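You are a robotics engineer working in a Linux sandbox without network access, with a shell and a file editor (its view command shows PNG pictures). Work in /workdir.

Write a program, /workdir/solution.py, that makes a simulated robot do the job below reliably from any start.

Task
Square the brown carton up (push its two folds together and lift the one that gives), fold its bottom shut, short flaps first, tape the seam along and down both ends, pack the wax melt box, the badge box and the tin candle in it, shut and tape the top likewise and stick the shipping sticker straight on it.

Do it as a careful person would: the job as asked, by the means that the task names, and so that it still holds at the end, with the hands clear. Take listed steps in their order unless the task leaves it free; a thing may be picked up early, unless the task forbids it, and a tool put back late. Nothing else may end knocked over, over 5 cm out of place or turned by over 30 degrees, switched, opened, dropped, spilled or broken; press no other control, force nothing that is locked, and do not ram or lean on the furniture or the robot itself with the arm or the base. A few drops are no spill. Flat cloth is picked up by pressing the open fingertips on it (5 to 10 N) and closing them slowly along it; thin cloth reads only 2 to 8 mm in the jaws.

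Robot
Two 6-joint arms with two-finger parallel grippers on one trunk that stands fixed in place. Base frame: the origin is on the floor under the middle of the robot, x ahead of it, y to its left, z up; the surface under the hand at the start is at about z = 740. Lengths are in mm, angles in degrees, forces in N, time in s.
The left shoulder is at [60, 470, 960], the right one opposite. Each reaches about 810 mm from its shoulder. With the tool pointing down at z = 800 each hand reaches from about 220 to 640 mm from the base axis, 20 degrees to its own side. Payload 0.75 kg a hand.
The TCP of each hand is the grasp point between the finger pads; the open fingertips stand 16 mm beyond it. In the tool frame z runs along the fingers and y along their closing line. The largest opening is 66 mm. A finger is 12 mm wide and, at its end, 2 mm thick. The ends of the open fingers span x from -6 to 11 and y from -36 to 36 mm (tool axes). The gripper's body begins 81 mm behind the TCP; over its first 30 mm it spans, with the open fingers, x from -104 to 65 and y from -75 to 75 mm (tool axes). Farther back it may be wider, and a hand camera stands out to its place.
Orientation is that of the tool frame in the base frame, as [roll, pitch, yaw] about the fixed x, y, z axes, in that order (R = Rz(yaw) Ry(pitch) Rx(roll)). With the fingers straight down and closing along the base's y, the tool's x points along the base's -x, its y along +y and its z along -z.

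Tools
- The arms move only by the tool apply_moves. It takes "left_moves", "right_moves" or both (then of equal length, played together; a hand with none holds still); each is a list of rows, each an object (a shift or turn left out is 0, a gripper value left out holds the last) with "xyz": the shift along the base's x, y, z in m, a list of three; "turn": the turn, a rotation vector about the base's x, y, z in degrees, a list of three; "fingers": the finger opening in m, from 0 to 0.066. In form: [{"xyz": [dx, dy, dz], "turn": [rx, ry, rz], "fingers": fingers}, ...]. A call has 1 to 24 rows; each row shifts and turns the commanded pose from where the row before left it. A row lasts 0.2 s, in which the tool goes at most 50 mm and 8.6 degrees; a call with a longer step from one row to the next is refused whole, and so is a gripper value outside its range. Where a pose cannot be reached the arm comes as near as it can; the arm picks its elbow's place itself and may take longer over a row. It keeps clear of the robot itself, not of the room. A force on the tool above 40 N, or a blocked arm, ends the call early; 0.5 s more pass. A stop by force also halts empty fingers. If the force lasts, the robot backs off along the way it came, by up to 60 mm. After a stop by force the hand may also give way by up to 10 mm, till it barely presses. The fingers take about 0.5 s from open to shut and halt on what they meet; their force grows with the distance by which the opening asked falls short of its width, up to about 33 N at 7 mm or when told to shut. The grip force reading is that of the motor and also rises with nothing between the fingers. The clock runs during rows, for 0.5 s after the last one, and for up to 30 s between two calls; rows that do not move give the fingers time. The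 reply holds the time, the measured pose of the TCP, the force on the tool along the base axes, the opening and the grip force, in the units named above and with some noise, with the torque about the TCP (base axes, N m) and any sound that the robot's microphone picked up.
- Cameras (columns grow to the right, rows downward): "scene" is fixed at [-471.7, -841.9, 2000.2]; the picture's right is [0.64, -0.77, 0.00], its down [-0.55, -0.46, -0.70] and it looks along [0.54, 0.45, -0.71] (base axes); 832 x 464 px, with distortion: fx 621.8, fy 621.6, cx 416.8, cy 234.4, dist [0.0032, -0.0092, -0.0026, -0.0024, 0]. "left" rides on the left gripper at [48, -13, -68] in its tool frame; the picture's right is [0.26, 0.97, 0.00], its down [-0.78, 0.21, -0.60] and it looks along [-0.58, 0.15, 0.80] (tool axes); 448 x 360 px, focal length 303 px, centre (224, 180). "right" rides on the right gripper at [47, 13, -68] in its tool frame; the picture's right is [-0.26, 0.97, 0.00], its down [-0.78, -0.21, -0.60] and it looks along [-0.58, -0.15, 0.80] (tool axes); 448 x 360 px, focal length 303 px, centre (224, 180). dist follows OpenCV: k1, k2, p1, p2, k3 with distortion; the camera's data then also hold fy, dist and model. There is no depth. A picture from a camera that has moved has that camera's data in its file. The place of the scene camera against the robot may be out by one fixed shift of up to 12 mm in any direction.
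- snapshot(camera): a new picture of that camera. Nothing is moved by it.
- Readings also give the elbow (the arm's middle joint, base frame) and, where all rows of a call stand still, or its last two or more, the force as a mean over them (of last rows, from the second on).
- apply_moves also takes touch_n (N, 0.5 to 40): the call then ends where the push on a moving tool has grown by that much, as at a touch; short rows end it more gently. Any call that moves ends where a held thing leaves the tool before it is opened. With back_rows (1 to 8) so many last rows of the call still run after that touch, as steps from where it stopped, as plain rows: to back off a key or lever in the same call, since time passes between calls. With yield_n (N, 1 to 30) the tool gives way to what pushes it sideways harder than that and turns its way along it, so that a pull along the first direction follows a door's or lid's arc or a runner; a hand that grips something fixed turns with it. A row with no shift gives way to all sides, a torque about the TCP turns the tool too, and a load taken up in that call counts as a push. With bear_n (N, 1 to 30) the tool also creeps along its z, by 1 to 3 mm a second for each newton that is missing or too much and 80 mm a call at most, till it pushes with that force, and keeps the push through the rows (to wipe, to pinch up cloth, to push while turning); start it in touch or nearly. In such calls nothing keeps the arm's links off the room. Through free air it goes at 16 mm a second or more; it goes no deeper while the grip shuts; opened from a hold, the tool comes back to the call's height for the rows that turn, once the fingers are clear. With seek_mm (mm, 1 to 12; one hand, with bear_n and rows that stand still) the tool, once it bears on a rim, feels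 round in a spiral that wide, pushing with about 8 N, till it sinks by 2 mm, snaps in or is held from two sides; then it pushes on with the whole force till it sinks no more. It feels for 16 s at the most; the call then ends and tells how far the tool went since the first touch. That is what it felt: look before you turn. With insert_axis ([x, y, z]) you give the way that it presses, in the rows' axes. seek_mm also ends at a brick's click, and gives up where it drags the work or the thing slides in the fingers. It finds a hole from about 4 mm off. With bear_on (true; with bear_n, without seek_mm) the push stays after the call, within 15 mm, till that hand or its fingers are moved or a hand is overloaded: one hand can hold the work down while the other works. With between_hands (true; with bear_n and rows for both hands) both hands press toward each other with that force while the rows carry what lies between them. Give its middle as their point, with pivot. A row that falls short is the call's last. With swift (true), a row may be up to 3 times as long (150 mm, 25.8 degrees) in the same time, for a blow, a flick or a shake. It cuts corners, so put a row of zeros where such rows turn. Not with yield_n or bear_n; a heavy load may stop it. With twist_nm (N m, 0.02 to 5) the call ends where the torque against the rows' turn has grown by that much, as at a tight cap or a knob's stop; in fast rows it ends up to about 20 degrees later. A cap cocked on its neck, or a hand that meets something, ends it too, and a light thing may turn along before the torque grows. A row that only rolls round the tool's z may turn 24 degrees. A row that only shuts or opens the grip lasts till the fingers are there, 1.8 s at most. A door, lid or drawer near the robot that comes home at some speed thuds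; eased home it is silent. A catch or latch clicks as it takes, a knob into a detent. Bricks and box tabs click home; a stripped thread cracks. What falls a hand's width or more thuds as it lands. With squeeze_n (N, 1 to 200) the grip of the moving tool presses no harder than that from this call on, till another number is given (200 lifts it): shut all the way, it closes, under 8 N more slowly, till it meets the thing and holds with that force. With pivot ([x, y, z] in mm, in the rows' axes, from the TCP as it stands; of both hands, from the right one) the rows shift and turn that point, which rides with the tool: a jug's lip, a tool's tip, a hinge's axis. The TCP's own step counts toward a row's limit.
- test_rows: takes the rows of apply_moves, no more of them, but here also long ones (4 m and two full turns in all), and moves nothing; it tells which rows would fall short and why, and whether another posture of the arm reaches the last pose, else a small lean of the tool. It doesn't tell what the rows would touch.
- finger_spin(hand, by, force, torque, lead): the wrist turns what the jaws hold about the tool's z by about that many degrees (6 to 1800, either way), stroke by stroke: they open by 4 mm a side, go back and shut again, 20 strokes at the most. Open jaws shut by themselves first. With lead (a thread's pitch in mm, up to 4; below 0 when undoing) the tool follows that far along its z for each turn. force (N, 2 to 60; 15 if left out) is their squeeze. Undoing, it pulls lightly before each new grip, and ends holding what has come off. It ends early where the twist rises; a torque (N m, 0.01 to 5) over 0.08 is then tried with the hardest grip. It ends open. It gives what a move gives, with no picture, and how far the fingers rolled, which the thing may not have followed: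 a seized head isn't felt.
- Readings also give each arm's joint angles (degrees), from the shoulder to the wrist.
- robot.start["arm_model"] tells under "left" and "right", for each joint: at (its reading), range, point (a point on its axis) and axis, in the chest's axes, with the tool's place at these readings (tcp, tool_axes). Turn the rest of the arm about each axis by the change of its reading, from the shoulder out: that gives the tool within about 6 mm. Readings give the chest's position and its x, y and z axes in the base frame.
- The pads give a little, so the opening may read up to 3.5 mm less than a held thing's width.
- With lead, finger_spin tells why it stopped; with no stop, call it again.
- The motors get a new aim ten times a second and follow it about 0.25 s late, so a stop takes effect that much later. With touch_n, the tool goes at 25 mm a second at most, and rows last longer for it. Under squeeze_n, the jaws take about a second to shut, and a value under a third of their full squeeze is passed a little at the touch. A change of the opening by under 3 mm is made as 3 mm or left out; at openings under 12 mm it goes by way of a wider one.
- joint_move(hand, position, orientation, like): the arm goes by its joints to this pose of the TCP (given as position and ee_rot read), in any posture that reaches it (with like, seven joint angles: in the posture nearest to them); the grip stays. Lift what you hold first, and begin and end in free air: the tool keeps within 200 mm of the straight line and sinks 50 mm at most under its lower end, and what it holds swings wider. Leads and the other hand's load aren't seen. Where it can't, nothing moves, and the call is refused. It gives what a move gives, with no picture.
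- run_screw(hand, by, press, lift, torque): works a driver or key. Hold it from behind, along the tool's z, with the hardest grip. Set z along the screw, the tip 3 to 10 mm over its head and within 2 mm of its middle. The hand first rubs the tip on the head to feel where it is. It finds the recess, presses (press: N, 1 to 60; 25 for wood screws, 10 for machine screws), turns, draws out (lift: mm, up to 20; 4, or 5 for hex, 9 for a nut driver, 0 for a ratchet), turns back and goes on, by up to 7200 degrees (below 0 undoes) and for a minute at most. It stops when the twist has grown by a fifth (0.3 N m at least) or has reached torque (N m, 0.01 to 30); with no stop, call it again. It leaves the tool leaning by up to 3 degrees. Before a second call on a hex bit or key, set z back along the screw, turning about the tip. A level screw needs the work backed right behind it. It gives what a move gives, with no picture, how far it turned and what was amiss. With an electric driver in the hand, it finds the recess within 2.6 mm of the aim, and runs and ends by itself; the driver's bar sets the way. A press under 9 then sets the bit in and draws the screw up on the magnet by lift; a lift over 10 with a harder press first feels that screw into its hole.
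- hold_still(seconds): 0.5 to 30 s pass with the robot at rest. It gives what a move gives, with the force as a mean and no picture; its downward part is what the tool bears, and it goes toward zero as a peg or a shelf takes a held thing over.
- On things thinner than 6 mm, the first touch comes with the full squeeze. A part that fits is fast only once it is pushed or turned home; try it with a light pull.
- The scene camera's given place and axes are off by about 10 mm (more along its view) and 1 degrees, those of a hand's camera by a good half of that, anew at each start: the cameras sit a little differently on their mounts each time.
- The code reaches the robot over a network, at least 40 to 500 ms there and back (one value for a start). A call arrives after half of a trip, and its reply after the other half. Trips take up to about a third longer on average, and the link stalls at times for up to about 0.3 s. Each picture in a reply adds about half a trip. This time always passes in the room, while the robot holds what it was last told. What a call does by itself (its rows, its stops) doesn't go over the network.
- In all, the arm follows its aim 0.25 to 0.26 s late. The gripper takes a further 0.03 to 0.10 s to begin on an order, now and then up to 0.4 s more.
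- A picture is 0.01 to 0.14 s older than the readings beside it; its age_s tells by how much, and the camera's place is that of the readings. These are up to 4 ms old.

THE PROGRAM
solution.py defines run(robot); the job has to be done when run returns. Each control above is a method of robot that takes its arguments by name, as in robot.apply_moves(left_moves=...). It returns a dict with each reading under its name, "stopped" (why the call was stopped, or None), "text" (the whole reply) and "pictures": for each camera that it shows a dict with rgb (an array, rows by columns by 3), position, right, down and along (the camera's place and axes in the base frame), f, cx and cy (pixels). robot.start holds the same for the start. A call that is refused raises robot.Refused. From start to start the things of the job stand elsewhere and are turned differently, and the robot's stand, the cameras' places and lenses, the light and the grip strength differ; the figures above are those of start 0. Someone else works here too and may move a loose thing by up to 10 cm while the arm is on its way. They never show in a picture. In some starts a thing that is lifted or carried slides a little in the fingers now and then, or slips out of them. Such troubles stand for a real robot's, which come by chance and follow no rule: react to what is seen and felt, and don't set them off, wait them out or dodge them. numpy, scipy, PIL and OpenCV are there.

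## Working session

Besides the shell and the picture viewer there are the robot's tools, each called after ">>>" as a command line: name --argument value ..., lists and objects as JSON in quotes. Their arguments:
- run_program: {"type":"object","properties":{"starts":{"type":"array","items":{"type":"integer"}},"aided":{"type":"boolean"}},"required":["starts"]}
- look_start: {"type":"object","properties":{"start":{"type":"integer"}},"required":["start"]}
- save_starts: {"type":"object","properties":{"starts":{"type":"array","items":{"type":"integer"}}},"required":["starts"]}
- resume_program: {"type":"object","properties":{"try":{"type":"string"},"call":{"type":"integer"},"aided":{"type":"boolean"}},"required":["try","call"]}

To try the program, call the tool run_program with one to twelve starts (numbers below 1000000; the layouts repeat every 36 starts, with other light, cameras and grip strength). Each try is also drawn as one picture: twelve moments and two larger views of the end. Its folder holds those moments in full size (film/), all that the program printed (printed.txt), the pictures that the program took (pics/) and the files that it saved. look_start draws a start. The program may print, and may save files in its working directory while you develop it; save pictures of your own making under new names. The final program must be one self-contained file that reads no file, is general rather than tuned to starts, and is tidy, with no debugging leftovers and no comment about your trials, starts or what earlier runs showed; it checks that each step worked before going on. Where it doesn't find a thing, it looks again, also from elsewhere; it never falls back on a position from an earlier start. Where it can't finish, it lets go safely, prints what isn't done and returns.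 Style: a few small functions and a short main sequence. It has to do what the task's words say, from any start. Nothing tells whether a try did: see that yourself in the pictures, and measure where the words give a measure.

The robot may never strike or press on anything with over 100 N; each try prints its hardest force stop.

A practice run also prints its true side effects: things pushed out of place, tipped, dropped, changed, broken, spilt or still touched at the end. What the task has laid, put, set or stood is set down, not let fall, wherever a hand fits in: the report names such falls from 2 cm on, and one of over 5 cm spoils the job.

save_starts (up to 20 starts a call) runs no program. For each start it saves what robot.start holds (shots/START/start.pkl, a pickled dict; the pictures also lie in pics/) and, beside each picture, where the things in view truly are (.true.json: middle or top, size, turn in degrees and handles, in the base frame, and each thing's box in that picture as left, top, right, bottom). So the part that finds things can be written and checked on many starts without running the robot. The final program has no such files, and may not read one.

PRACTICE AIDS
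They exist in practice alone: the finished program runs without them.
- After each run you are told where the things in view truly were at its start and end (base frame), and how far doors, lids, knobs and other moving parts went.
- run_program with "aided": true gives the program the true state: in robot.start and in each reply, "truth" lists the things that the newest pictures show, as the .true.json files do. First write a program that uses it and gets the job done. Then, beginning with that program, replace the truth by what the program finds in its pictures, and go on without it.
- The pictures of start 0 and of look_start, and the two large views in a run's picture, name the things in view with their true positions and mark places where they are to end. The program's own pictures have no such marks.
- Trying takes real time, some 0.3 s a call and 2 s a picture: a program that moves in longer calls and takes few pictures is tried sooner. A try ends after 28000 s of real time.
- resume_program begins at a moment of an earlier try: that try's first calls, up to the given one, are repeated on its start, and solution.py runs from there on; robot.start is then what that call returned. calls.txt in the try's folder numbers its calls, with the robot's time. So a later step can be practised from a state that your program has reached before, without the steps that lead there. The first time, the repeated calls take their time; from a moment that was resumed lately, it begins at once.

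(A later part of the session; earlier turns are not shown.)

```bash
cd /workdir; for i in 39 44 45 46 47 48 50; do echo "-- e$i"; cat tools/e$i.py | cut -c1-230; done
```

```text
-- e39
GG=gun_grasp(0,-1,-185); GG=(GG[0]+A(0,0,-4),GG[1])
def run(robot):
    global GG
    b=Bot(robot); B=truth_box(b)
    u=unit(B['R'][:,0]*A(1,1,0)); w=np.cross(UP,u); c=B['c']*A(1,1,0)+920.5*UP
    Rg=rot(UP,7); o=A(456,-646,769)+Rg@A(141.5,-50.5,0); p,R=held(GG,o,Rg)
    b.go('right',A(400,-400,1040),DOWN,50); b.jump('right',p+200*UP,R)
    b.go('right',p+60*UP,R,50,free=True)
    b.go('right',p+30*UP,R,50,free=True); b.go('right',p,R,50,step=15,free=True)
    b.grip('right',0,6); gun_in_hand(b)
    P=raise_path(GG,o,Rg,gunR(-az(-55),80),shift=A(40,120,0))
    b.play({'right':P[1:4]},step=20,turn=5,tag='raise'); gunlog(b,'right')
    if b.play({'right':P[4:]},step=20,turn=5,tag='raise') or b.last['right_opening']<10: gunlog(b,'right'); return
    if b.go('right',*held(GG,c+150*u-170*w-20*UP,gunR(-az(-25),90)),free=True,tag='upright'): return
    la=rot(UP,150)@u; RL=frame(-la*sind(40)-UP*cosd(40),x=la)
    b.go('left',c-40*u+130*UP,RL,66,free=True)
    b.go('left',c-40*u+60*UP,RL,66,free=True)
    b.go('left',c-40*u+3*UP,F=-8*UP,step=8)
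    b.go('left',F=-16*UP); B=truth_box(b)
    u=unit(B['R'][:,0]*A(1,1,0)); w=np.cross(UP,u); c=B['c']*A(1,1,0)+920.5*UP
    G=lambda a,z,al,F=(0,0,0):(*held(GG,c+a*u+z*UP,gunR(-u,al)),None,F)
    b.play({'right':[G(150,-20,88)]},free=True); b.play({'right':[G(150,-55,88)]},free=True);  b.play({'right':[G(140,-50,88)]},free=True,step=5)
    for i in range(2):
        o,Rg=see_gun(b); p,R=b.pose('right'); GG=(Rg.T@(p-o),Rg.T@R); log('GG',GG[0],rotvec(GG[1]@gun_grasp(0,-1)[1].T),'roller',A((o-c)@u,(o-c)@w,(o-c)[2]))
        b.play({'right':[G(135-i*4,-50,88)]},free=True,step=5)
    b.GG=GG; b.box=u,w,c; b.keep()
-- e44
def run(robot):
    global GG
    b=Bot(robot); GG=b.GG; u,w,c=b.box
    G=lambda a,z,al,F=(0,0,0):(*held(GG,c+a*u+z*UP,gunR(-u,al)),None,F)
    loc=lambda o:A((o-c)@u,(o-c)@w,(o-c)[2])
    def mv(*P,tag='',step=5,see=True,**kw):
        b.play({'right':list(P)},step=step,turn=3,quiet=True,**kw); p,R=b.pose('right'); o=p-R@GG[1].T@GG[0]
        t=see_gun(b) if see else None
        log(b.n,tag,'read',loc(o),'true',loc(t[0]) if t else '','F',b.force('right'),'Mz %.2f'%(R[:,2]@b.last['right_ft_torque']),'op',b.last['right_opening'])
        return 'heard' in b.last['text']
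    nY=lambda al:-gunR(-u,al)[:,1]
    for F in (3,5,6,7,8,9,10,11,12,14,16):
        if mv(G(120.5,-50,90,F*nY(90)),tag=f'F{F}',see=F%2): break
        if mv(G(120.5,-47,90,F*nY(90)),G(120.5,-50,90,F*nY(90)),tag=f'F{F} roll',see=0): break
    F+=1
    for a,z,al in ((120.5,-40,90),(120.5,-30,90),(120.5,-20,90),(120.5,-10,88),(120.5,-3,85)): mv(G(a,z,al,F*nY(al)),tag=f'{a} {z} {al}')
    b.go('left',F=(0,0,0)); b.by('left',A(-30,20,40),step=10); b.by('left',A(0,200,30))
    look(b,'left',c+108*u-30*UP,A(-.35,-1,-.55),230)
-- e45
class Tp:
    def __init__(s,b):
        global GG
        s.b=b; GG=b.GG; s.u,s.w,s.c=b.box; s.dw=getattr(b,'dw',0)
    def G(s,a,z,al,F=(0,0,0)): return (*held(GG,s.c+a*s.u+z*UP+s.dw*s.w,gunR(-s.u,al)),None,np.asarray(F,float))
    def loc(s,o): return A((o-s.c)@s.u,(o-s.c)@s.w,(o-s.c)[2])
    def Mz(s): return s.b.pose('right')[1][:,2]@s.b.last['right_ft_torque']
    def mv(s,a,z,al,F=(0,0,0),see=True,step=5,**kw):
        b=s.b; b.dw=s.dw; st=b.play({'right':[s.G(a,z,al,F)]},step=step,turn=3,quiet=True,**kw); p,R=b.pose('right'); o=p-R@GG[1].T@GG[0]
        t=see_gun(b) if see else None
        log(b.n,f'{a} {z} {al}',np.round(A(np.dot(F,s.u),F[2]),1),'read',s.loc(o),'true',s.loc(t[0]) if t else '','F',b.force('right'),'Mz %.2f'%s.Mz(),'op',b.last['right_opening'])
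        s.dw-=.6*s.loc(o)[1]
        return 'heard' in b.last['text']
    def nY(s,al): return -gunR(-s.u,al)[:,1]
def run(robot):
    b=Bot(robot); t=Tp(b); u,w,c=b.box; t.dw=-5
    t.mv(120.5,5,78,5*t.nY(78)); t.mv(114,13,70,1.5*t.nY(70)); t.mv(102,14,66); t.mv(98,12,66,-5*UP); t.mv(90,12,66,-8*UP); t.mv(75,12,66,-8*UP); t.mv(62,12,66,-8*UP)
    b.go('left',F=(0,0,0)); b.by('left',A(-10,10,30),step=10); b.by('left',A(0,130,10))
    RL=frame(-w*sind(50)-UP*cosd(50),x=-w)
    b.go('left',c+58*w+40*UP-10*u,RL,66,free=True); b.go('left',c+58*w+3*UP-10*u,F=-6*UP,step=8); b.go('left',F=-12*UP)
    B=truth_box(b); u=unit(B['R'][:,0]*A(1,1,0)); w=np.cross(UP,u); c=B['c']*A(1,1,0)+920.5*UP; b.box=u,w,c; t.u,t.w,t.c=b.box
    for a,al in ((40,60),(10,54),(-20,48),(-50,42),(-80,38),(-95,36)): t.mv(a,12,al,-7*UP)
    truth_box(b)
-- e46
class Tp:
    def __init__(s,b):
        global GG
        s.b=b; GG=b.GG; s.u,s.w,s.c=b.box; s.dw=getattr(b,'dw',0)
    def G(s,a,z,al,F=(0,0,0)): return (*held(GG,s.c+a*s.u+z*UP+s.dw*s.w,gunR(-s.u,al)),None,np.asarray(F,float))
    def loc(s,o): return A((o-s.c)@s.u,(o-s.c)@s.w,(o-s.c)[2])
    def Mz(s): return s.b.pose('right')[1][:,2]@s.b.last['right_ft_torque']
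    def mv(s,a,z,al,F=(0,0,0),see=True,step=5,**kw):
        b=s.b; b.dw=s.dw; st=b.play({'right':[s.G(a,z,al,F)]},step=step,turn=3,quiet=True,**kw); p,R=b.pose('right'); o=p-R@GG[1].T@GG[0]
        t=see_gun(b) if see else None
        log(b.n,f'{a} {z} {al}',np.round(A(np.dot(F,s.u),F[2]),1),'read',s.loc(o),'true',s.loc(t[0]) if t else '','F',b.force('right'),'Mz %.2f'%s.Mz(),'op',b.last['right_opening'])
        s.dw-=.6*s.loc(o)[1]
        return 'heard' in b.last['text']
    def nY(s,al): return -gunR(-s.u,al)[:,1]
def run(robot):
    b=Bot(robot); t=Tp(b); u,w,c=b.box
    t.mv(-95,10,36,-11*UP,see=0); b.snap('scene')
    t.mv(-60,10,40,-11*UP,see=0); b.snap('scene')
    t.mv(-20,10,46,-11*UP,see=0); b.snap('scene')
    t.mv(40,10,52,-11*UP,see=0); b.snap('scene')
    t.mv(-20,10,46,-11*UP,see=0); b.snap('scene')
    t.mv(-60,10,40,-11*UP,see=0); b.snap('scene')
    t.mv(-100,10,36,-11*UP); b.snap('scene')
-- e47
class Tp:
    def __init__(s,b):
        global GG
        s.b=b; GG=b.GG; s.u,s.w,s.c=b.box; s.dw=getattr(b,'dw',0)
    def G(s,a,z,al,F=(0,0,0)): return (*held(GG,s.c+a*s.u+z*UP+s.dw*s.w,gunR(-s.u,al)),None,np.asarray(F,float))
    def loc(s,o): return A((o-s.c)@s.u,(o-s.c)@s.w,(o-s.c)[2])
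    def Mz(s): return s.b.pose('right')[1][:,2]@s.b.last['right_ft_torque']
    def mv(s,a,z,al,F=(0,0,0),see=True,step=5,**kw):
        b=s.b; b.dw=s.dw; st=b.play({'right':[s.G(a,z,al,F)]},step=step,turn=3,quiet=True,**kw); p,R=b.pose('right'); o=p-R@GG[1].T@GG[0]
        t=see_gun(b) if see else None
        log(b.n,f'{a} {z} {al}',np.round(A(np.dot(F,s.u),F[2]),1),'read',s.loc(o),'true',s.loc(t[0]) if t else '','F',b.force('right'),'Mz %.2f'%s.Mz(),'op',b.last['right_opening'])
        s.dw-=.6*s.loc(o)[1]
        return 'heard' in b.last['text']
    def nY(s,al): return -gunR(-s.u,al)[:,1]
def run(robot):
    b=Bot(robot); t=Tp(b); u,w,c=b.box
    for a,z,al,F in ((-112,10,34,-11*UP),(-122,10,32,-10*UP),(-130,10,30,-7*UP),(-132,4,30,-2*UP),(-130,-8,30,2*u),(-128,-12,30,4*u),(-128,-12,30,6*u),(-128,-12,30,8*u),(-128,-25,30,8*u),(-128,-40,30,8*u),(-128,-55,30,8*u)):
        t.mv(a,z,al,F)
-- e48
class Tp:
    def __init__(s,b):
        global GG
        s.b=b; GG=b.GG; s.u,s.w,s.c=b.box; s.dw=getattr(b,'dw',0)
    def G(s,a,z,al,F=(0,0,0)): return (*held(GG,s.c+a*s.u+z*UP+s.dw*s.w,gunR(-s.u,al)),None,np.asarray(F,float))
    def loc(s,o): return A((o-s.c)@s.u,(o-s.c)@s.w,(o-s.c)[2])
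    def Mz(s): return s.b.pose('right')[1][:,2]@s.b.last['right_ft_torque']
    def mv(s,a,z,al,F=(0,0,0),see=True,step=5,**kw):
        b=s.b; b.dw=s.dw; st=b.play({'right':[s.G(a,z,al,F)]},step=step,turn=3,quiet=True,**kw); p,R=b.pose('right'); o=p-R@GG[1].T@GG[0]
        t=see_gun(b) if see else None
        log(b.n,f'{a} {z} {al}',np.round(A(np.dot(F,s.u),F[2]),1),'read',s.loc(o),'true',s.loc(t[0]) if t else '','F',b.force('right'),'Mz %.2f'%s.Mz(),'op',b.last['right_opening'])
        s.dw-=.6*s.loc(o)[1]
        return 'heard' in b.last['text']
    def nY(s,al): return -gunR(-s.u,al)[:,1]
def run(robot):
    b=Bot(robot); t=Tp(b); u,w,c=b.box
    for al in (32,36,40,44,48,52,56,60,64):
        t.mv(-128,-48,al,4*u,see=al%8==0)
        if 'snap' in b.last['text']: break
    t.mv(-140,-48,al); t.mv(-160,-30,al); t.mv(-170,30,al); t.mv(-170,80,al,step=20)
    b.go('left',F=(0,0,0)); b.by('left',A(0,10,40),step=10); b.by('left',A(0,150,30)); b.by('right',A(100,-250,0)); b.snap('scene')
    look(b,'left',c-108*u-30*UP,A(.6,-.7,-.7),230)
    look(b,'left',c+108*u-30*UP,A(-.35,-1,-.55),230); truth_box(b)
-- e50
def run(robot):
    b=Bot(robot); u,w,c=b.box
    b.go('left',A(400,200,1000),DOWN)
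    o,Rg=see_gun(b,('scene','right','left')); p,R=b.pose('right'); G=(Rg.T@(p-o),Rg.T@R); log('GG',G[0],rotvec(G[1]@gun_grasp(0,-1)[1].T))
    Rg=rot(UP,7); o=A(456,-580,769)+Rg@A(141.5,-50.5,0)
    P=raise_path(G,o,Rg,gunR(-az(-55),80),shift=A(40,60,0))
    log(trace('right',[b.goal['right']]+P[::-1],b.q('right')))
    b.play({'right':P[-1:]}); b.play({'right':P[::-1]},step=20,turn=5,tag='lay')
    b.grip('right',50); b.tool['right']=A(0,0,16); b.load['right']=(0,np.zeros(3)); b.by('right',120*UP,f=66)
    B=truth_box(b); u=unit(B['R'][:,0]*A(1,1,0)); w=np.cross(UP,u); c=B['c']*A(1,1,0)+866*UP
    def pose(h,ph,d,up=0,sg=1):
        s=SIDE[h]; return c+s*w*(78.5+d)+up*UP,rot(w,sg*ph)@frame(-s*w,x=sx[h]*u)
    best=[]
    for sg in (1,-1):
        sc={}; sx={}; Q={}
        for h in SIDE:
            r=[]
            for k in (1,-1):
                sx[h]=k; m,q=trace(h,[pose(h,a,0,55,sg) for a in range(0,181,30)]); r.append((m,k,q)); log(sg,h,k,m,q[0],q[-1])
```

```bash
cd /workdir; grep -n "def raise_path" -A12 tools/base.py | cut -c1-220; grep -n "GUNPTS" -A3 tools/base.py | cut -c1-260 | head -14; grep -n "def see_gun" -A14 tools/base.py | cut -c1-220;  for i in 51 52 53 54 55; do echo "-- e$i"; cat tools/e$i.py | cut -c1-230; done
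```

```text
237:def raise_path(G,o,Rg,Rup,shift=np.zeros(3),n=10):
238-    """hand poses that raise the lying gun (roller at o) with its lowest point on the table"""
239-    out=[]; g0=o+Rg@G[0]
240-    for t in np.linspace(0,1,n+1):
241-        R=between((o,Rg),(o,Rup),t)[1]; r=g0+shift*t-R@G[0]
242-        r[2]=TABLE-(GUNPTS@R.T)[:,2].min()+2*min(1,t*4)+30*max(0,t-.6)/.4
243-        out.append(held(G,r,R))
244-    return out
245-def true_gun(t,Rg):
246-    from scipy.optimize import least_squares
247-    hv=np.array(t['handles'][0])-t['centre']
248-    def f(x):
249-        R=Rot.from_rotvec(x,degrees=True).as_matrix()@Rg
236:GUNPTS=np.array([[x,y,z] for z in (-29,27) for x,y in [(12.5*cosd(a),12.5*sind(a)) for a in range(0,360,30)]+[(-108.5+53.5*cosd(a),59.5+53.5*sind(a)) for a in range(0,360,30)]]+[[-187,18,-29],[-187,72,-29],[-294,33,-15]])
237-def raise_path(G,o,Rg,Rup,shift=np.zeros(3),n=10):
238-    """hand poses that raise the lying gun (roller at o) with its lowest point on the table"""
239-    out=[]; g0=o+Rg@G[0]
--
242:        r[2]=TABLE-(GUNPTS@R.T)[:,2].min()+2*min(1,t*4)+30*max(0,t-.6)/.4
243-        out.append(held(G,r,R))
244-    return out
245-def true_gun(t,Rg):
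253:def see_gun(b,cams=('left','scene','right')):
254-    for cam in cams:
255-        b.T={}; b.snap(cam); t=b.T.get('red tape gun')
256-        if t: return true_gun(t,b.pose('right')[1]@GG[1].T)
-- e51
def run(robot):
    b=Bot(robot)
    for h in SIDE: b.bias[h]*=0
    B=truth_box(b); u=unit(B['R'][:,0]*A(1,1,0)); w=np.cross(UP,u); c=B['c']*A(1,1,0)+866*UP; c1=A(385,-70,0)
    def pose(h,ph,d=0,up=0,F=0):
        s=SIDE[h]; be=12*(1-ph/90); z=740+max(108*sind(ph)+126*cosd(ph),108*sind(ph)-54*cosd(ph))+up
        cc=c+(c1-c)*ph/180; cc[2]=z
        return cc+s*w*(78.5+d+max(11*sind(be),-6*sind(be))),rot(w,ph)@frame(-s*w*cosd(be)-UP*sind(be),x=UP),66,-s*w*F
    for h in SIDE:
        m,q=trace(h,[pose(h,a,0,20)[:2] for a in range(0,181,15)]); log(h,m,q[0],q[len(q)//2],q[-1],b.q(h))
        p,R=pose(h,0,70,80)[:2]; b.jump(h,p,R,like=q[0])
    b.play({h:[pose(h,0,20)] for h in SIDE},free=True)
    b.play({h:[pose(h,0,0)] for h in SIDE},step=8)
    b.play({h:[pose(h,0,0,F=9)] for h in SIDE},step=8); truth_box(b)
    for a in (0,45,90,135,180):
        b.play({h:[pose(h,x,0,20,9) for x in range(max(0,a-30),a+1,15)] for h in SIDE},step=20,turn=6,tag=f'ph{a}'); truth_box(b)
    b.play({h:[pose(h,180,0,-3,9)] for h in SIDE},step=8); truth_box(b)
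    b.play({h:[pose(h,180,0,0,0),pose(h,180,25,0,0),pose(h,180,40,170,0)] for h in SIDE},step=15); truth_box(b)
    B=truth_box(b); u=-unit(B['R'][:,0]*A(1,1,0)); w=np.cross(UP,u); c=B['c']*A(1,1,0)+845*UP; log(u)
    def at(h,ph,r=58,off=7): s=SIDE[h]; return c+s*w*75+r*(-s*w*sind(ph)+UP*cosd(ph))+off*(s*w*cosd(ph)+UP*sind(ph))
    RS={h:frame(-s*w*sind(28)-UP*cosd(28),x=-s*w) for h,s in SIDE.items()}
    for h in SIDE:
        p=at(h,0,off=-25)+60*UP+SIDE[h]*w*30; m,Q=trace(h,[(p,RS[h])]+[(at(h,a),RS[h]) for a in (0,-45,-90)]); log(h,m,Q[0],b.q(h)); b.jump(h,p+SIDE[h]*w*60,RS[h],like=Q[0]); b.go(h,p,f=0,free=True)
    b.play({h:[(at(h,0,off=-22),RS[h],0)] for h in SIDE},free=True,step=15); truth_box(b)
    F={h:0 for h in SIDE}
    for a in (-8,-16,-28,-40,-52,-64,-76,-88,-100,-112):
        n={h:s*w*cosd(a)+UP*sind(a) for h,s in SIDE.items()}
        b.play({h:[(at(h,a,off=-np.interp(a,[-28,0],[4,16])),RS[h],0,n[h]*(min(7,-a/2)+F[h]))] for h in SIDE},step=8,tag=f'ph{a}')
        for h in SIDE: F[h]=np.clip(F[h]+.3*(b.goal[h][0]-b.at(h))@n[h],-4,7)
        if a in (-16,-40,-64,-88,-112): truth_box(b)
    robot.hold_still(seconds=15)
    b.play({h:[(at(h,a,off=-6),RS[h]) for a in (-100,-85,-70,-55)]+[(at(h,-45)+A(0,10*SIDE[h],90),RS[h])] for h in SIDE},step=10); truth_box(b)
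    robot.hold_still(seconds=20); truth_box(b)
-- e52
def run(robot):
    b=Bot(robot)
    for h in SIDE: b.bias[h]*=0
    first=True
    for be,roll,f in ((35,0,66),(15,0,66),(0,0,66),(0,90,66),(0,90,0),(10,180,66),(30,180,66)):
        B=truth_box(b); u=unit(B['R'][:,0]*A(1,1,0)); w=np.cross(UP,u); c=B['c']*A(1,1,0)+875*UP
        def pose(h,d=0,up=0,F=0):
            s=SIDE[h]; z=-s*w*cosd(be)-UP*sind(be)
            return c+up*UP+s*w*(78.5+d+(11 if roll==0 else 6)*sind(be)),rot(z,-s*roll)@frame(z,x=UP),f,-s*w*F
        if first:
            for h in SIDE:
                p,R=pose(h,70,80)[:2]; b.jump(h,p,R,like=A(30,20,100,-100,-45,-110))
        first=False
        b.play({h:[pose(h,25)] for h in SIDE},free=True,quiet=True)
        b.play({h:[pose(h,0),pose(h,0,F=10)] for h in SIDE},step=8,quiet=True)
        b.play({h:[pose(h,0,20,F=10)] for h in SIDE},step=8,tag=f'{be} {roll} {f}'); truth_box(b)
        b.play({h:[pose(h,0,0,F=10),pose(h,0),pose(h,25)] for h in SIDE},step=8,quiet=True)
-- e53
def run(robot):
    b=Bot(robot)
    for h in SIDE: b.bias[h]*=0
    b.snap('scene'); t=b.T['shipping sticker']; c=A(*t['centre']); d=az(t['yaw']+90); n=np.cross(UP,d); g=c-45*d; L=25
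    z=d*cosd(L)-UP*sind(L); opts=[]
    for k in (1,-1):
        R=frame(z,x=k*n); m,Q=trace('left',[(g-60*z,R),(g,R),(g-100*d+150*UP,R),(A(340,-70,960),R)]); log(k,m,Q[0],Q[-1]); opts.append((m,k,R,Q[0]))
    m,k,R,q=max(opts,key=lambda x:x[0])
    b.go('right',A(400,-350,1100),DOWN,66); look(b,'right',g+A(-20,0,20),A(0,1,-.45),430)
    b.jump('left',g-60*z+120*UP,R,like=q); b.go('left',g-45*z,R,30,free=True); b.go('left',g-25*z,free=True); b.go('left',g,step=10); b.trim('left'); b.snap('left'); b.snap('right')
    b.grip('left',0,6); b.snap('left'); b.snap('right'); log(b.T['shipping sticker'])
    for dd in (A(-10,0,3),A(-20,0,5),A(-30,0,10),A(-40,0,20),A(-20,0,60)):
        b.by('left',dd,step=8); b.snap('right'); log(b.T['shipping sticker'])
    b.snap('left'); b.snap('scene')
-- e54
def run(robot):
    b=Bot(robot)
    u=az(-1); w=np.cross(UP,u); c=A(401,-70,920.5)+30*w
    R0=b.goal['left'][1]; k=np.sign(R0[:,0]@w)
    RL=lambda L:frame(u*cosd(L)-UP*sind(L),x=k*w)
    def see(tag=''):
        b.T={}; b.snap('right'); t=b.T.get('shipping sticker')
        if t: log('   ',tag,np.round(A((t['centre']-c)@u,(t['centre']-c)@w,(t['centre']-c)[2])),t['yaw'],t['tilt'],t['foot_top_z'])
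    b.go('right',A(400,-350,1100),DOWN,66); look(b,'right',c+20*UP,A(0,1,-.3),260)
    b.go('left',A(370,200,1010),RL(30)); b.go('left',c-25*u+85*UP,RL(30),free=True); see()
    for a,z in ((-25,65),(-25,55),(-28,45),(-34,35),(-39,25),(-42,15),(-44,8),(-45,3)):
        b.go('left',c+a*u+z*UP,step=6); see(f'{a} {z}')
    b.grip('left',8); see('open')
    for a,z in ((-52,6),(-60,10),(-75,20),(-100,40)):
        b.go('left',c+a*u+z*UP,step=6); see(f'{a} {z}')
    b.snap('scene')
-- e55
def run(robot):
    b=Bot(robot)
    u=az(-1); w=np.cross(UP,u); c=A(401,-70,920.5)+30*w
    def see(tag='',cam='scene'):
        b.T={}; b.snap(cam); t=b.T.get('shipping sticker')
        if t: log('   ',tag,np.round(A((t['centre']-c)@u,(t['centre']-c)@w,(t['centre']-c)[2])),t['yaw'],t['tilt'],t['foot_top_z'],[k for k in t if k not in('name','centre','size','yaw','tilt','foot_top_z','box')])
    RR=lambda L:frame(w*sind(L)-UP*cosd(L),x=w)
    b.go('right',c+10*u+70*UP-110*w,RR(25),20); b.go("right",c+22*u+30*UP,free=True); b.go('right',c+26*u+8*UP,free=True,step=10); see('',"right")
    b.go('right',c+26*u,F=-8*UP,step=5); see('pressed far','right')
    b.go('right',c+26*u+12*UP);b.go('right',c-0*u+12*UP,step=10); b.go('right',c-0*u,F=-11*UP,step=5); see('pressed','right')
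    b.grip('left',10); see('open','right')
    for a,z in ((-49,3),(-54,4),(-60,6),(-75,12),(-100,40)):
        b.go('left',c+a*u+z*UP,step=6); see(f'{a} {z}','right')
    b.by('left',A(0,150,60)); b.go('right',c-0*u+20*UP); see('off','right')
    for a in (-22,-42,26,0):
        b.go('right',c+a*u+15*UP,step=10); b.go('right',c+a*u,F=-8*UP,step=5); b.go('right',c+a*u+15*UP); see(f'dab {a}','right')
    b.by('right',A(0,-150,80)); look(b,'right',c+10*UP,A(0,1,-.3),200); see('end','right'); see('end')
```

```bash
cd /workdir; grep -l "rip" runs/0[4-7]*/log.txt | tail -8; grep -h "heard" runs/0[4-7]*/log.txt | sed 's/[0-9.]\+/N/g' | sort | uniq -c | sort -rn | head; for r in $(grep -l "rip" runs/0[4-7]*/log.txt | tail -5); do echo $r; grep -v "^ *box\|GG" $r | tr -s ' ' | sed 's/\[ /[/g' | cut -c1-135 | head -34; done | head -120
```

```text
runs/062_start33/log.txt
runs/063_start33/log.txt
runs/064_start33/log.txt
runs/065_start33/log.txt
runs/068_start33/log.txt
runs/072_start33/log.txt
runs/073_start33/log.txt
runs/076_start33/log.txt
     18      heard: rip
      5      heard: rip, rip
      3      heard: snap
      1      right hand out of reach, approached as far as the arm can: row N (row N: joint N at its end (N is at the shoulder); short by N mm and N degrees) | heard: rip
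      1      heard: snap, rip
      1       ! heard: thud
runs/065_start33/log.txt
 heard: rip
 [2] snap left bbf=90 btf=3 bw=90 fbf=90 lbf=90 ltf=0 lw=90 rbf=90 rw=90 ([384.0, -143.0, 866.0], -4.0, 90)
2 -112 10 34 [0. -11.] read [-104.2 -0.6 10.2] true [-93.7 -0.9 9.9] F [1.3 0.3 4.9] Mz -0.83 op 21.6
 [4] snap left bbf=90 btf=3 bw=90 fbf=90 lbf=90 ltf=0 lw=90 rbf=90 rw=90 ([384.0, -143.0, 866.0], -4.0, 90)
4 -122 10 32 [0. -10.] read [-113.3 0.7 10.1] true [-103.2 -2.1 9.2] F [1.6 1.5 3.2] Mz -0.69 op 21.6
 [6] snap left bbf=90 btf=3 bw=90 fbf=90 lbf=90 ltf=0 lw=90 rbf=90 rw=90 ([384.0, -143.0, 866.0], -4.0, 90)
6 -130 10 30 [0. -7.] read [-130.6 0.3 -5.3] true [-122.9 -0.7 -10.1] F [0.8 0.3 -2.8] Mz 0.26 op 21.6
 [8] snap left bbf=90 btf=3 bw=90 fbf=90 lbf=90 ltf=0 lw=90 rbf=90 rw=90 ([384.0, -143.0, 866.0], -4.0, 90)
8 -132 4 30 [0. -2.] read [-129.8 5.3 -0.8] true [-122. 5. -5.1] F [0.4 1.5 -2. ] Mz 0.34 op 21.6
 [10] snap left bbf=90 btf=3 bw=90 fbf=90 lbf=90 ltf=0 lw=90 rbf=90 rw=90 ([384.0, -143.0, 866.0], -4.0, 90)
10 -130 -8 30 [2. -0.] read [-129.6 3.4 -8.9] true [-121.9 4.1 -14.1] F [-1. 0.4 -2.7] Mz 0.45 op 21.6
 [12] snap left bbf=90 btf=3 bw=90 fbf=90 lbf=90 ltf=0 lw=90 rbf=90 rw=90 ([384.0, -143.0, 866.0], -4.0, 90)
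12 -128 -12 30 [4. -0.] read [-128.6 2. -12.4] true [-121.9 2.2 -20. ] F [-4.9 0.7 -2. ] Mz 0.60 op 21.6
 heard: rip
 [14] snap left bbf=90 btf=3 bw=90 fbf=90 lbf=90 ltf=0 lw=90 rbf=90 rw=90 ([384.0, -143.0, 866.0], -4.0, 90)
14 -128 -12 30 [6. -0.] read [-127. 1.5 -12.3] true [-121. 1.3 -19.9] F [-3.5 2.9 -7. ] Mz 0.87 op 21.6
 heard: rip
 [16] snap left bbf=90 btf=3 bw=90 fbf=90 lbf=90 ltf=0 lw=90 rbf=90 rw=90 ([384.0, -143.0, 866.0], -4.0, 90)
16 -128 -12 30 [8. -0.] read [-125. -1.8 -12.8] true [-121.7 -0.6 -23. ] F [-4.7 4.1 -4.6] Mz 0.88 op 21.9
 [18] snap left bbf=90 btf=3 bw=90 fbf=90 lbf=90 ltf=0 lw=90 rbf=90 rw=90 ([384.0, -143.0, 866.0], -4.0, 90)
18 -128 -25 30 [8. -0.] read [-124.4 -0.5 -27.2] true [-121.3 -0. -38.1] F [-5. 1.6 -1.4] Mz 0.90 op 22.1
[19] r [131.5 -27.8 1010.1] e [9. -1.6 14.9] F [-6 1 -1] op 22.1 q [79 0 145 175 54 -57]
 right hand out of reach, approached as far as the arm can: row 2 (row 2: joint 4 at its end (1 is at the shoulder); short by 4.0 mm an
 [20] snap left bbf=90 btf=3 bw=90 fbf=90 lbf=90 ltf=0 lw=90 rbf=90 rw=90 ([384.0, -143.0, 866.0], -4.0, 90)
20 -128 -40 30 [8. -0.] read [-123.8 0. -31. ] true [-121.6 1.1 -44. ] F [-5.8 0.7 -1. ] Mz 0.96 op 22.1
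[21] r [137.6 -28.2 996.2] e [15.1 -2. 16. ] F [-6 2 -2] op 23.0 q [78 3 145 175 57 -58]
 right hand out of reach, approached as far as the arm can: row 4 (row 4: joint 4 at its end (1 is at the shoulder); short by 4.0 mm an
 [22] snap left bbf=90 btf=3 bw=90 fbf=90 lbf=90 ltf=0 lw=90 rbf=90 rw=90 ([384.0, -143.0, 866.0], -4.0, 90)
22 -128 -55 30 [8. -0.] read [-116.7 -1.7 -43.5] true [-121.4 0.5 -63.8] F [-5.8 1.5 -1.8] Mz 1.01 op 23.0
runs/068_start33/log.txt
[1] l [399.7 199.6 1001.4] e [-0.3 -0.4 1.4] F [4 -3 0] op 65.8 q [39 15 79 0 86 38]
 [2] snap scene bbf=90 btf=2 bw=90 fbf=90 lbf=90 lw=90 rbf=90 rw=90 ([400.0, -147.0, 866.0], -1.0, 90)
(np.float64(28.52139442329519), array([[-3.4, -44.3, 145.2, 90. , 86.5, 30.7],
 [-11.9, -40.9, 147.7, 87.8, 91.3, 27.1],
 [-18.3, -37.1, 148.8, 87.1, 94.1, 24.1],
 [-23.6, -32.7, 149.4, 86.3, 95.7, 21.1],
 [-27.9, -27.9, 149.5, 85.7, 96.3, 18.3],
 [-31.3, -22.9, 149.1, 85.4, 96.1, 15.8],
 [-34.1, -17.9, 148.3, 85.4, 95.3, 13.7],
 [-36.4, -12.9, 147.1, 85.9, 94.1, 12.2],
 [-38.1, -8.2, 145.5, 86.8, 92.7, 11.2],
 [-39.5, -3.6, 143.7, 88.1, 91. , 10.6],
 [-40.5, 0.7, 141.6, 89.7, 89.1, 10.5],
 [-41.3, 4.7, 139.3, 91.5, 87.1, 10.9],
 [-41.8, 8.5, 136.8, 93.6, 85. , 11.5],
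 [-42.1, 12.2, 134.1, 95.8, 82.7, 12.5],
 [-42.2, 15.6, 131.2, 98. , 80.3, 13.8],
 [-43.3, 17.4, 127. , 91.6, 81.7, 11.4],
 [-43.9, 19. , 122.9, 85.5, 82.9, 9.1],
 [-44.1, 20.8, 118.9, 79.8, 83.8, 6.2],
 [-44. , 22.4, 115.1, 74.4, 84.5, 3.4],
 [-43.6, 24.2, 111.6, 69.2, 84.8, 0.1],
 [-42.9, 25.6, 108.4, 64.2, 84.8, -3.3],
 [-42.1, 27.1, 105.7, 59.4, 84.2, -7. ],
 [-41.1, 28.3, 103.5, 54.8, 83.1, -10.7],
 [-39.9, 28.9, 101.7, 50.2, 81.8, -14.1],
 [-38.6, 29.3, 100.5, 45.8, 80.1, -17.6],
 [-37.2, 29.6, 99.8, 41.5, 77.7, -21.2],
 [-35.6, 29.7, 99.8, 37.3, 74.7, -24.6],
 [-34. , 29.6, 100.3, 33.3, 71.1, -28. ],
 [-32.3, 29.4, 101.3, 29.3, 67. , -31.1],
 [-30.5, 29. , 102.9, 25.4, 62.4, -33.9],
 [-28.7, 28.6, 104.9, 21.4, 57.2, -36.4],
 [-26.8, 28.1, 107.3, 17.2, 51.7, -38.2],
runs/072_start33/log.txt
 [1] snap scene bbf=90 btf=2 bw=90 fbf=90 lbf=90 lw=90 rbf=90 rw=90 ([400.0, -147.0, 866.0], -1.0, 90)
1 24.41741319649344 [42.2 22.3 138.5 -129.1 51.6 73.6] [81.1 45.6 59.1 -67.4 76. 9.9]
-1 24.41741319649344 [42.2 22.3 138.5 50.9 -51.6 73.6] [81.1 45.6 59.1 112.6 -76. 9.9]
[2] r [397.7 -347.3 1110. ] e [-2.3 2.7 10. ] F [-2 -1 -2] op 65.8 q [19 2 75 2 104 19]
[3] jump right [459.2 -3.6 1009.1] e [0.3 -1.6 11.7] q [49 21 81 4 32 -90] 
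 [4] snap right bbf=90 btf=2 bw=90 fbf=90 ftf=0 lbf=90 lw=90 rbf=90 rtf=-0 rw=90 ([400.0, -147.0, 866.0], -1.0, 90)
[5] jump left [456. 290.8 959. ] e [1.3 0.8 -1.4] q [42 -1 135 -105 39 40] 
[6] l [468. 289.7 834.6] e [-0.3 -0.3 0.5] F [-1 1 1] op 29.9 q [40 24 136 -130 51 73]
[7] l [485.6 290.4 825.3] e [-0.8 0.4 -0.3] F [-2 1 1] op 29.9 q [38 27 133 -134 50 75]
[8] l [508.1 289.2 813.8] e [-0.9 -0.8 -1.2] F [-2 0 0] op 29.9 q [36 31 129 -136 49 75]
 trim l 2 [1.1 1.6 1. ]
 [12] snap left bbf=90 bw=90 fbf=90 ftf=0 lbf=90 lw=90 rbf=90 rtf=-0 rw=90 ([400.0, -147.0, 866.0], -1.0, 90)
 [13] snap right bbf=90 bw=90 fbf=90 ftf=0 lbf=90 lw=90 rbf=90 rtf=-0 rw=90 ([400.0, -147.0, 866.0], -1.0, 90)
[14] grip l [510.9 291.9 817.7] e [1.9 1.9 2.7] F [-2 0 6] op 0.0 q [35 31 129 -136 50 73]
 [15] snap left bbf=90 bw=90 fbf=90 ftf=0 lbf=90 lw=90 rbf=90 rtf=-0 rw=90 ([400.0, -147.0, 866.0], -1.0, 90)
 [16] snap right bbf=90 bw=90 fbf=90 ftf=0 lbf=90 lw=90 rbf=90 rtf=-0 rw=90 ([400.0, -147.0, 866.0], -1.0, 90)
{'name': 'shipping sticker', 'centre': [555.0, 290.0, 823.0], 'size': [76.0, 114.0, 0.0], 'yaw': -90.0, 'tilt': 0, 'foot_top_z': [815.0
[17] l [501.2 292.3 820.1] e [2.2 2.3 2.1] F [5 -2 -5] op 0.0 q [36 29 130 -135 50 74]
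 [18] snap right bbf=90 bw=90 fbf=90 ftf=0 lbf=90 lw=90 rbf=90 rtf=-0 rw=90 ([400.0, -147.0, 866.0], -1.0, 90)
{'name': 'shipping sticker', 'centre': [546.0, 291.0, 824.0], 'size': [76.0, 114.0, 0.0], 'yaw': -89.0, 'tilt': 3, 'foot_top_z': [815.0
[19] l [480.9 290.9 823.8] e [1.9 0.9 0.8] F [2 -1 -2] op 0.0 q [39 28 134 -133 52 75]
 [20] snap right bbf=90 bw=90 fbf=90 ftf=0 lbf=90 lw=90 rbf=90 rtf=-0 rw=90 ([400.0, -147.0, 866.0], -1.0, 90)
{'name': 'shipping sticker', 'centre': [525.0, 289.0, 826.0], 'size': [76.0, 114.0, 0.0], 'yaw': -89.0, 'tilt': 8, 'foot_top_z': [815.0
[21] l [450.7 291.5 834.3] e [1.7 1.5 1.3] F [1 -1 -2] op 0.0 q [43 24 139 -130 54 76]
 [22] snap right bbf=90 bw=90 fbf=90 ftf=0 lbf=90 lw=90 rbf=90 rtf=-0 rw=90 ([400.0, -147.0, 866.0], -1.0, 90)
{'name': 'shipping sticker', 'centre': [494.0, 290.0, 831.0], 'size': [76.0, 114.0, 0.0], 'yaw': -89.0, 'tilt': 16, 'foot_top_z': [815.
[23] l [411.2 291. 854.1] e [2.2 1. 1.1] F [1 -1 -2] op 0.0 q [49 17 145 -122 55 73]
 [24] snap right bbf=90 bw=90 fbf=90 ftf=0 lbf=90 lw=90 rbf=90 rtf=-0 rw=90 ([400.0, -147.0, 866.0], -1.0, 90)
{'name': 'shipping sticker', 'centre': [447.0, 289.0, 835.0], 'size': [76.0, 114.0, 0.0], 'yaw': -89.0, 'tilt': 36, 'foot_top_z': [803.
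[25] l [388.7 291.4 913.8] e [-0.3 1.4 0.8] F [2 -1 -2] op 0.0 q [53 1 147 -108 50 57]
 [26] snap right bbf=90 bw=90 fbf=90 ftf=0 lbf=90 lw=90 rbf=90 rtf=-0 rw=90 ([400.0, -147.0, 866.0], -1.0, 90)
{'name': 'shipping sticker', 'centre': [424.0, 291.0, 894.0], 'size': [76.0, 114.0, 0.0], 'yaw': -89.0, 'tilt': 37, 'foot_top_z': [861.
 [27] snap left bbf=90 btf=2 bw=90 fbf=90 lbf=90 lw=90 rbf=90 rtf=-0 rw=90 ([400.0, -147.0, 866.0], -1.0, 90)
 [28] snap scene bbf=90 btf=2 bw=90 fbf=90 lbf=90 lw=90 rbf=90 rtf=-0 rw=90 ([400.0, -147.0, 866.0], -1.0, 90)
runs/073_start33/log.txt
[1] r [399. -350.1 1099.3] e [-1. -0.1 -0.7] F [-3 0 -2] op 65.8 q [19 1 78 0 101 19]
[2] jump right [406.6 -192.5 1013.9] e [1.3 -2.3 6.9] q [22 8 94 38 72 -88] 
 [3] snap right bbf=90 bw=90 fbf=90 ftf=0 lbf=90 lw=90 rbf=90 rtf=-0 rw=90 ([400.0, -147.0, 866.0], -1.0, 90)
[4] l [372.6 204.1 1009.2] e [2.6 4.1 -0.8] F [0 -1 -2] op 0.0 q [65 -5 125 -72 55 17]
[5] l [375.5 -34.6 1000.4] e [-1. 4.9 -5.1] F [-1 4 0] op 0.0 q [76 36 65 -61 72 2]
 [6] snap right bbf=90 btf=2 bw=90 fbf=90 ftf=0 lbf=90 ltf=0 lw=90 rbf=90 rw=90 ([400.0, -147.0, 866.0], -1.0, 90)
 [4. 8. 54.] -89.0 44 [937.0, 1012.0]
[7] l [377.4 -41.7 986.8] e [0.9 -2.1 1.3] F [-2 0 1] op 0.0 q [76 38 65 -63 71 4]
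 [8] snap right bbf=90 btf=2 bw=90 fbf=90 ftf=0 lbf=90 ltf=0 lw=90 rbf=90 rw=90 ([400.0, -147.0, 866.0], -1.0, 90)
 -25 65 [7. 1. 40.] -89.0 43 [924.0, 998.0]
[9] l [377.5 -42.1 977.5] e [1. -2.5 2. ] F [1 -1 0] op 0.0 q [76 39 65 -63 70 5]
 [10] snap right bbf=90 btf=2 bw=90 fbf=90 ftf=0 lbf=90 ltf=0 lw=90 rbf=90 rw=90 ([400.0, -147.0, 866.0], -1.0, 90)
 -25 55 [8. 1. 34.] -89.0 40 [919.0, 989.0]
[11] l [375.5 -41.5 967.3] e [2. -2. 1.8] F [0 -1 2] op 0.0 q [76 39 67 -63 69 7]
 [12] snap right bbf=90 btf=2 bw=90 fbf=90 ftf=0 lbf=90 ltf=0 lw=90 rbf=90 rw=90 ([400.0, -147.0, 866.0], -1.0, 90)
 -28 45 [10. 1. 28.] -89.0 33 [919.0, 979.0]
[13] l [369.7 -41.7 957.4] e [2.2 -2.3 1.9] F [0 -1 2] op 0.0 q [77 39 68 -64 69 9]
 [14] snap right bbf=90 btf=2 bw=90 fbf=90 ftf=0 lbf=90 ltf=0 lw=90 rbf=90 rw=90 ([400.0, -147.0, 866.0], -1.0, 90)
 -34 35 [7. 1. 24.] -89.0 26 [919.0, 969.0]
```

```bash
cd /workdir; ls; ls src tools; wc -l src/*.py tools/*
```

```text
pics
runs
shots
solution.py
src
start0
tools
view
src:
p1_geometry.py
p2_arms.py
p3_vision.py
p4_things.py
p5_job.py
p6_goods.py
p7_carton.py
p8_tape.py
p9_main.py

tools:
base.py
base_old.py
bd
cal1.py
cal2.py
colstat.py
crop.py
dev.py
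dry
e1.py
e10.py
e11.py
e12.py
e13.py
e14.py
e15.py
e16.py
e17.py
e18.py
e19.py
e2.py
e20.py
e21.py
e22.py
e23.py
e24.py
e25.py
e26.py
e27.py
e28.py
e29.py
e3.py
e30.py
e31.py
e32.py
e33.py
e34.py
e35.py
e36.py
e37.py
e38.py
e39.py
e4.py
e40.py
e41.py
e42.py
e43.py
e44.py
e45.py
e46.py
e47.py
e48.py
e49.py
e5.py
e50.py
e51.py
e52.py
e53.py
e54.py
e55.py
e6.py
e7.py
e8.py
e9.py
fric.py
fric2.py
kfit.py
layouts.py
lg
mk
mk_h.py
mock.py
mockall
o2.py
off.py
ortho.py
sheet.py
show.py
tp.py
vis.py
why.py
x1.py
   157 src/p1_geometry.py
   280 src/p2_arms.py
   117 src/p3_vision.py
   253 src/p4_things.py
   139 src/p5_job.py
    89 src/p6_goods.py
   229 src/p7_carton.py
    32 src/p8_tape.py
    28 src/p9_main.py
   256 tools/base.py
   115 tools/base_old.py
    10 tools/bd
    30 tools/cal1.py
    40 tools/cal2.py
    26 tools/colstat.py
     9 tools/crop.py
   126 tools/dev.py
    22 tools/dry
    24 tools/e1.py
    17 tools/e10.py
    26 tools/e11.py
    14 tools/e12.py
    23 tools/e13.py
    18 tools/e14.py
    34 tools/e15.py
    43 tools/e16.py
    38 tools/e17.py
    29 tools/e18.py
    16 tools/e19.py
    22 tools/e2.py
    36 tools/e20.py
    12 tools/e21.py
    36 tools/e22.py
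    19 tools/e23.py
    25 tools/e24.py
    33 tools/e25.py
    11 tools/e26.py
    33 tools/e27.py
    20 tools/e28.py
    14 tools/e29.py
    19 tools/e3.py
    11 tools/e30.py
    23 tools/e31.py
    21 tools/e32.py
    25 tools/e33.py
    15 tools/e34.py
    12 tools/e35.py
    16 tools/e36.py
    15 tools/e37.py
    13 tools/e38.py
    26 tools/e39.py
    24 tools/e4.py
    13 tools/e40.py
    21 tools/e41.py
    26 tools/e42.py
    18 tools/e43.py
    18 tools/e44.py
    23 tools/e45.py
    23 tools/e46.py
    18 tools/e47.py
    23 tools/e48.py
     6 tools/e49.py
    22 tools/e5.py
    19 tools/e50.py
    33 tools/e51.py
    17 tools/e52.py
    14 tools/e53.py
    16 tools/e54.py
    17 tools/e55.py
    29 tools/e6.py
    27 tools/e7.py
    15 tools/e8.py
    16 tools/e9.py
    21 tools/fric.py
    25 tools/fric2.py
    13 tools/kfit.py
    20 tools/layouts.py
     2 tools/lg
    10 tools/mk
     9 tools/mk_h.py
    69 tools/mock.py
     2 tools/mockall
    11 tools/o2.py
    32 tools/off.py
    19 tools/ortho.py
    14 tools/sheet.py
    23 tools/show.py
    14 tools/tp.py
    58 tools/vis.py
    20 tools/why.py
     5 tools/x1.py
  3502 total
```

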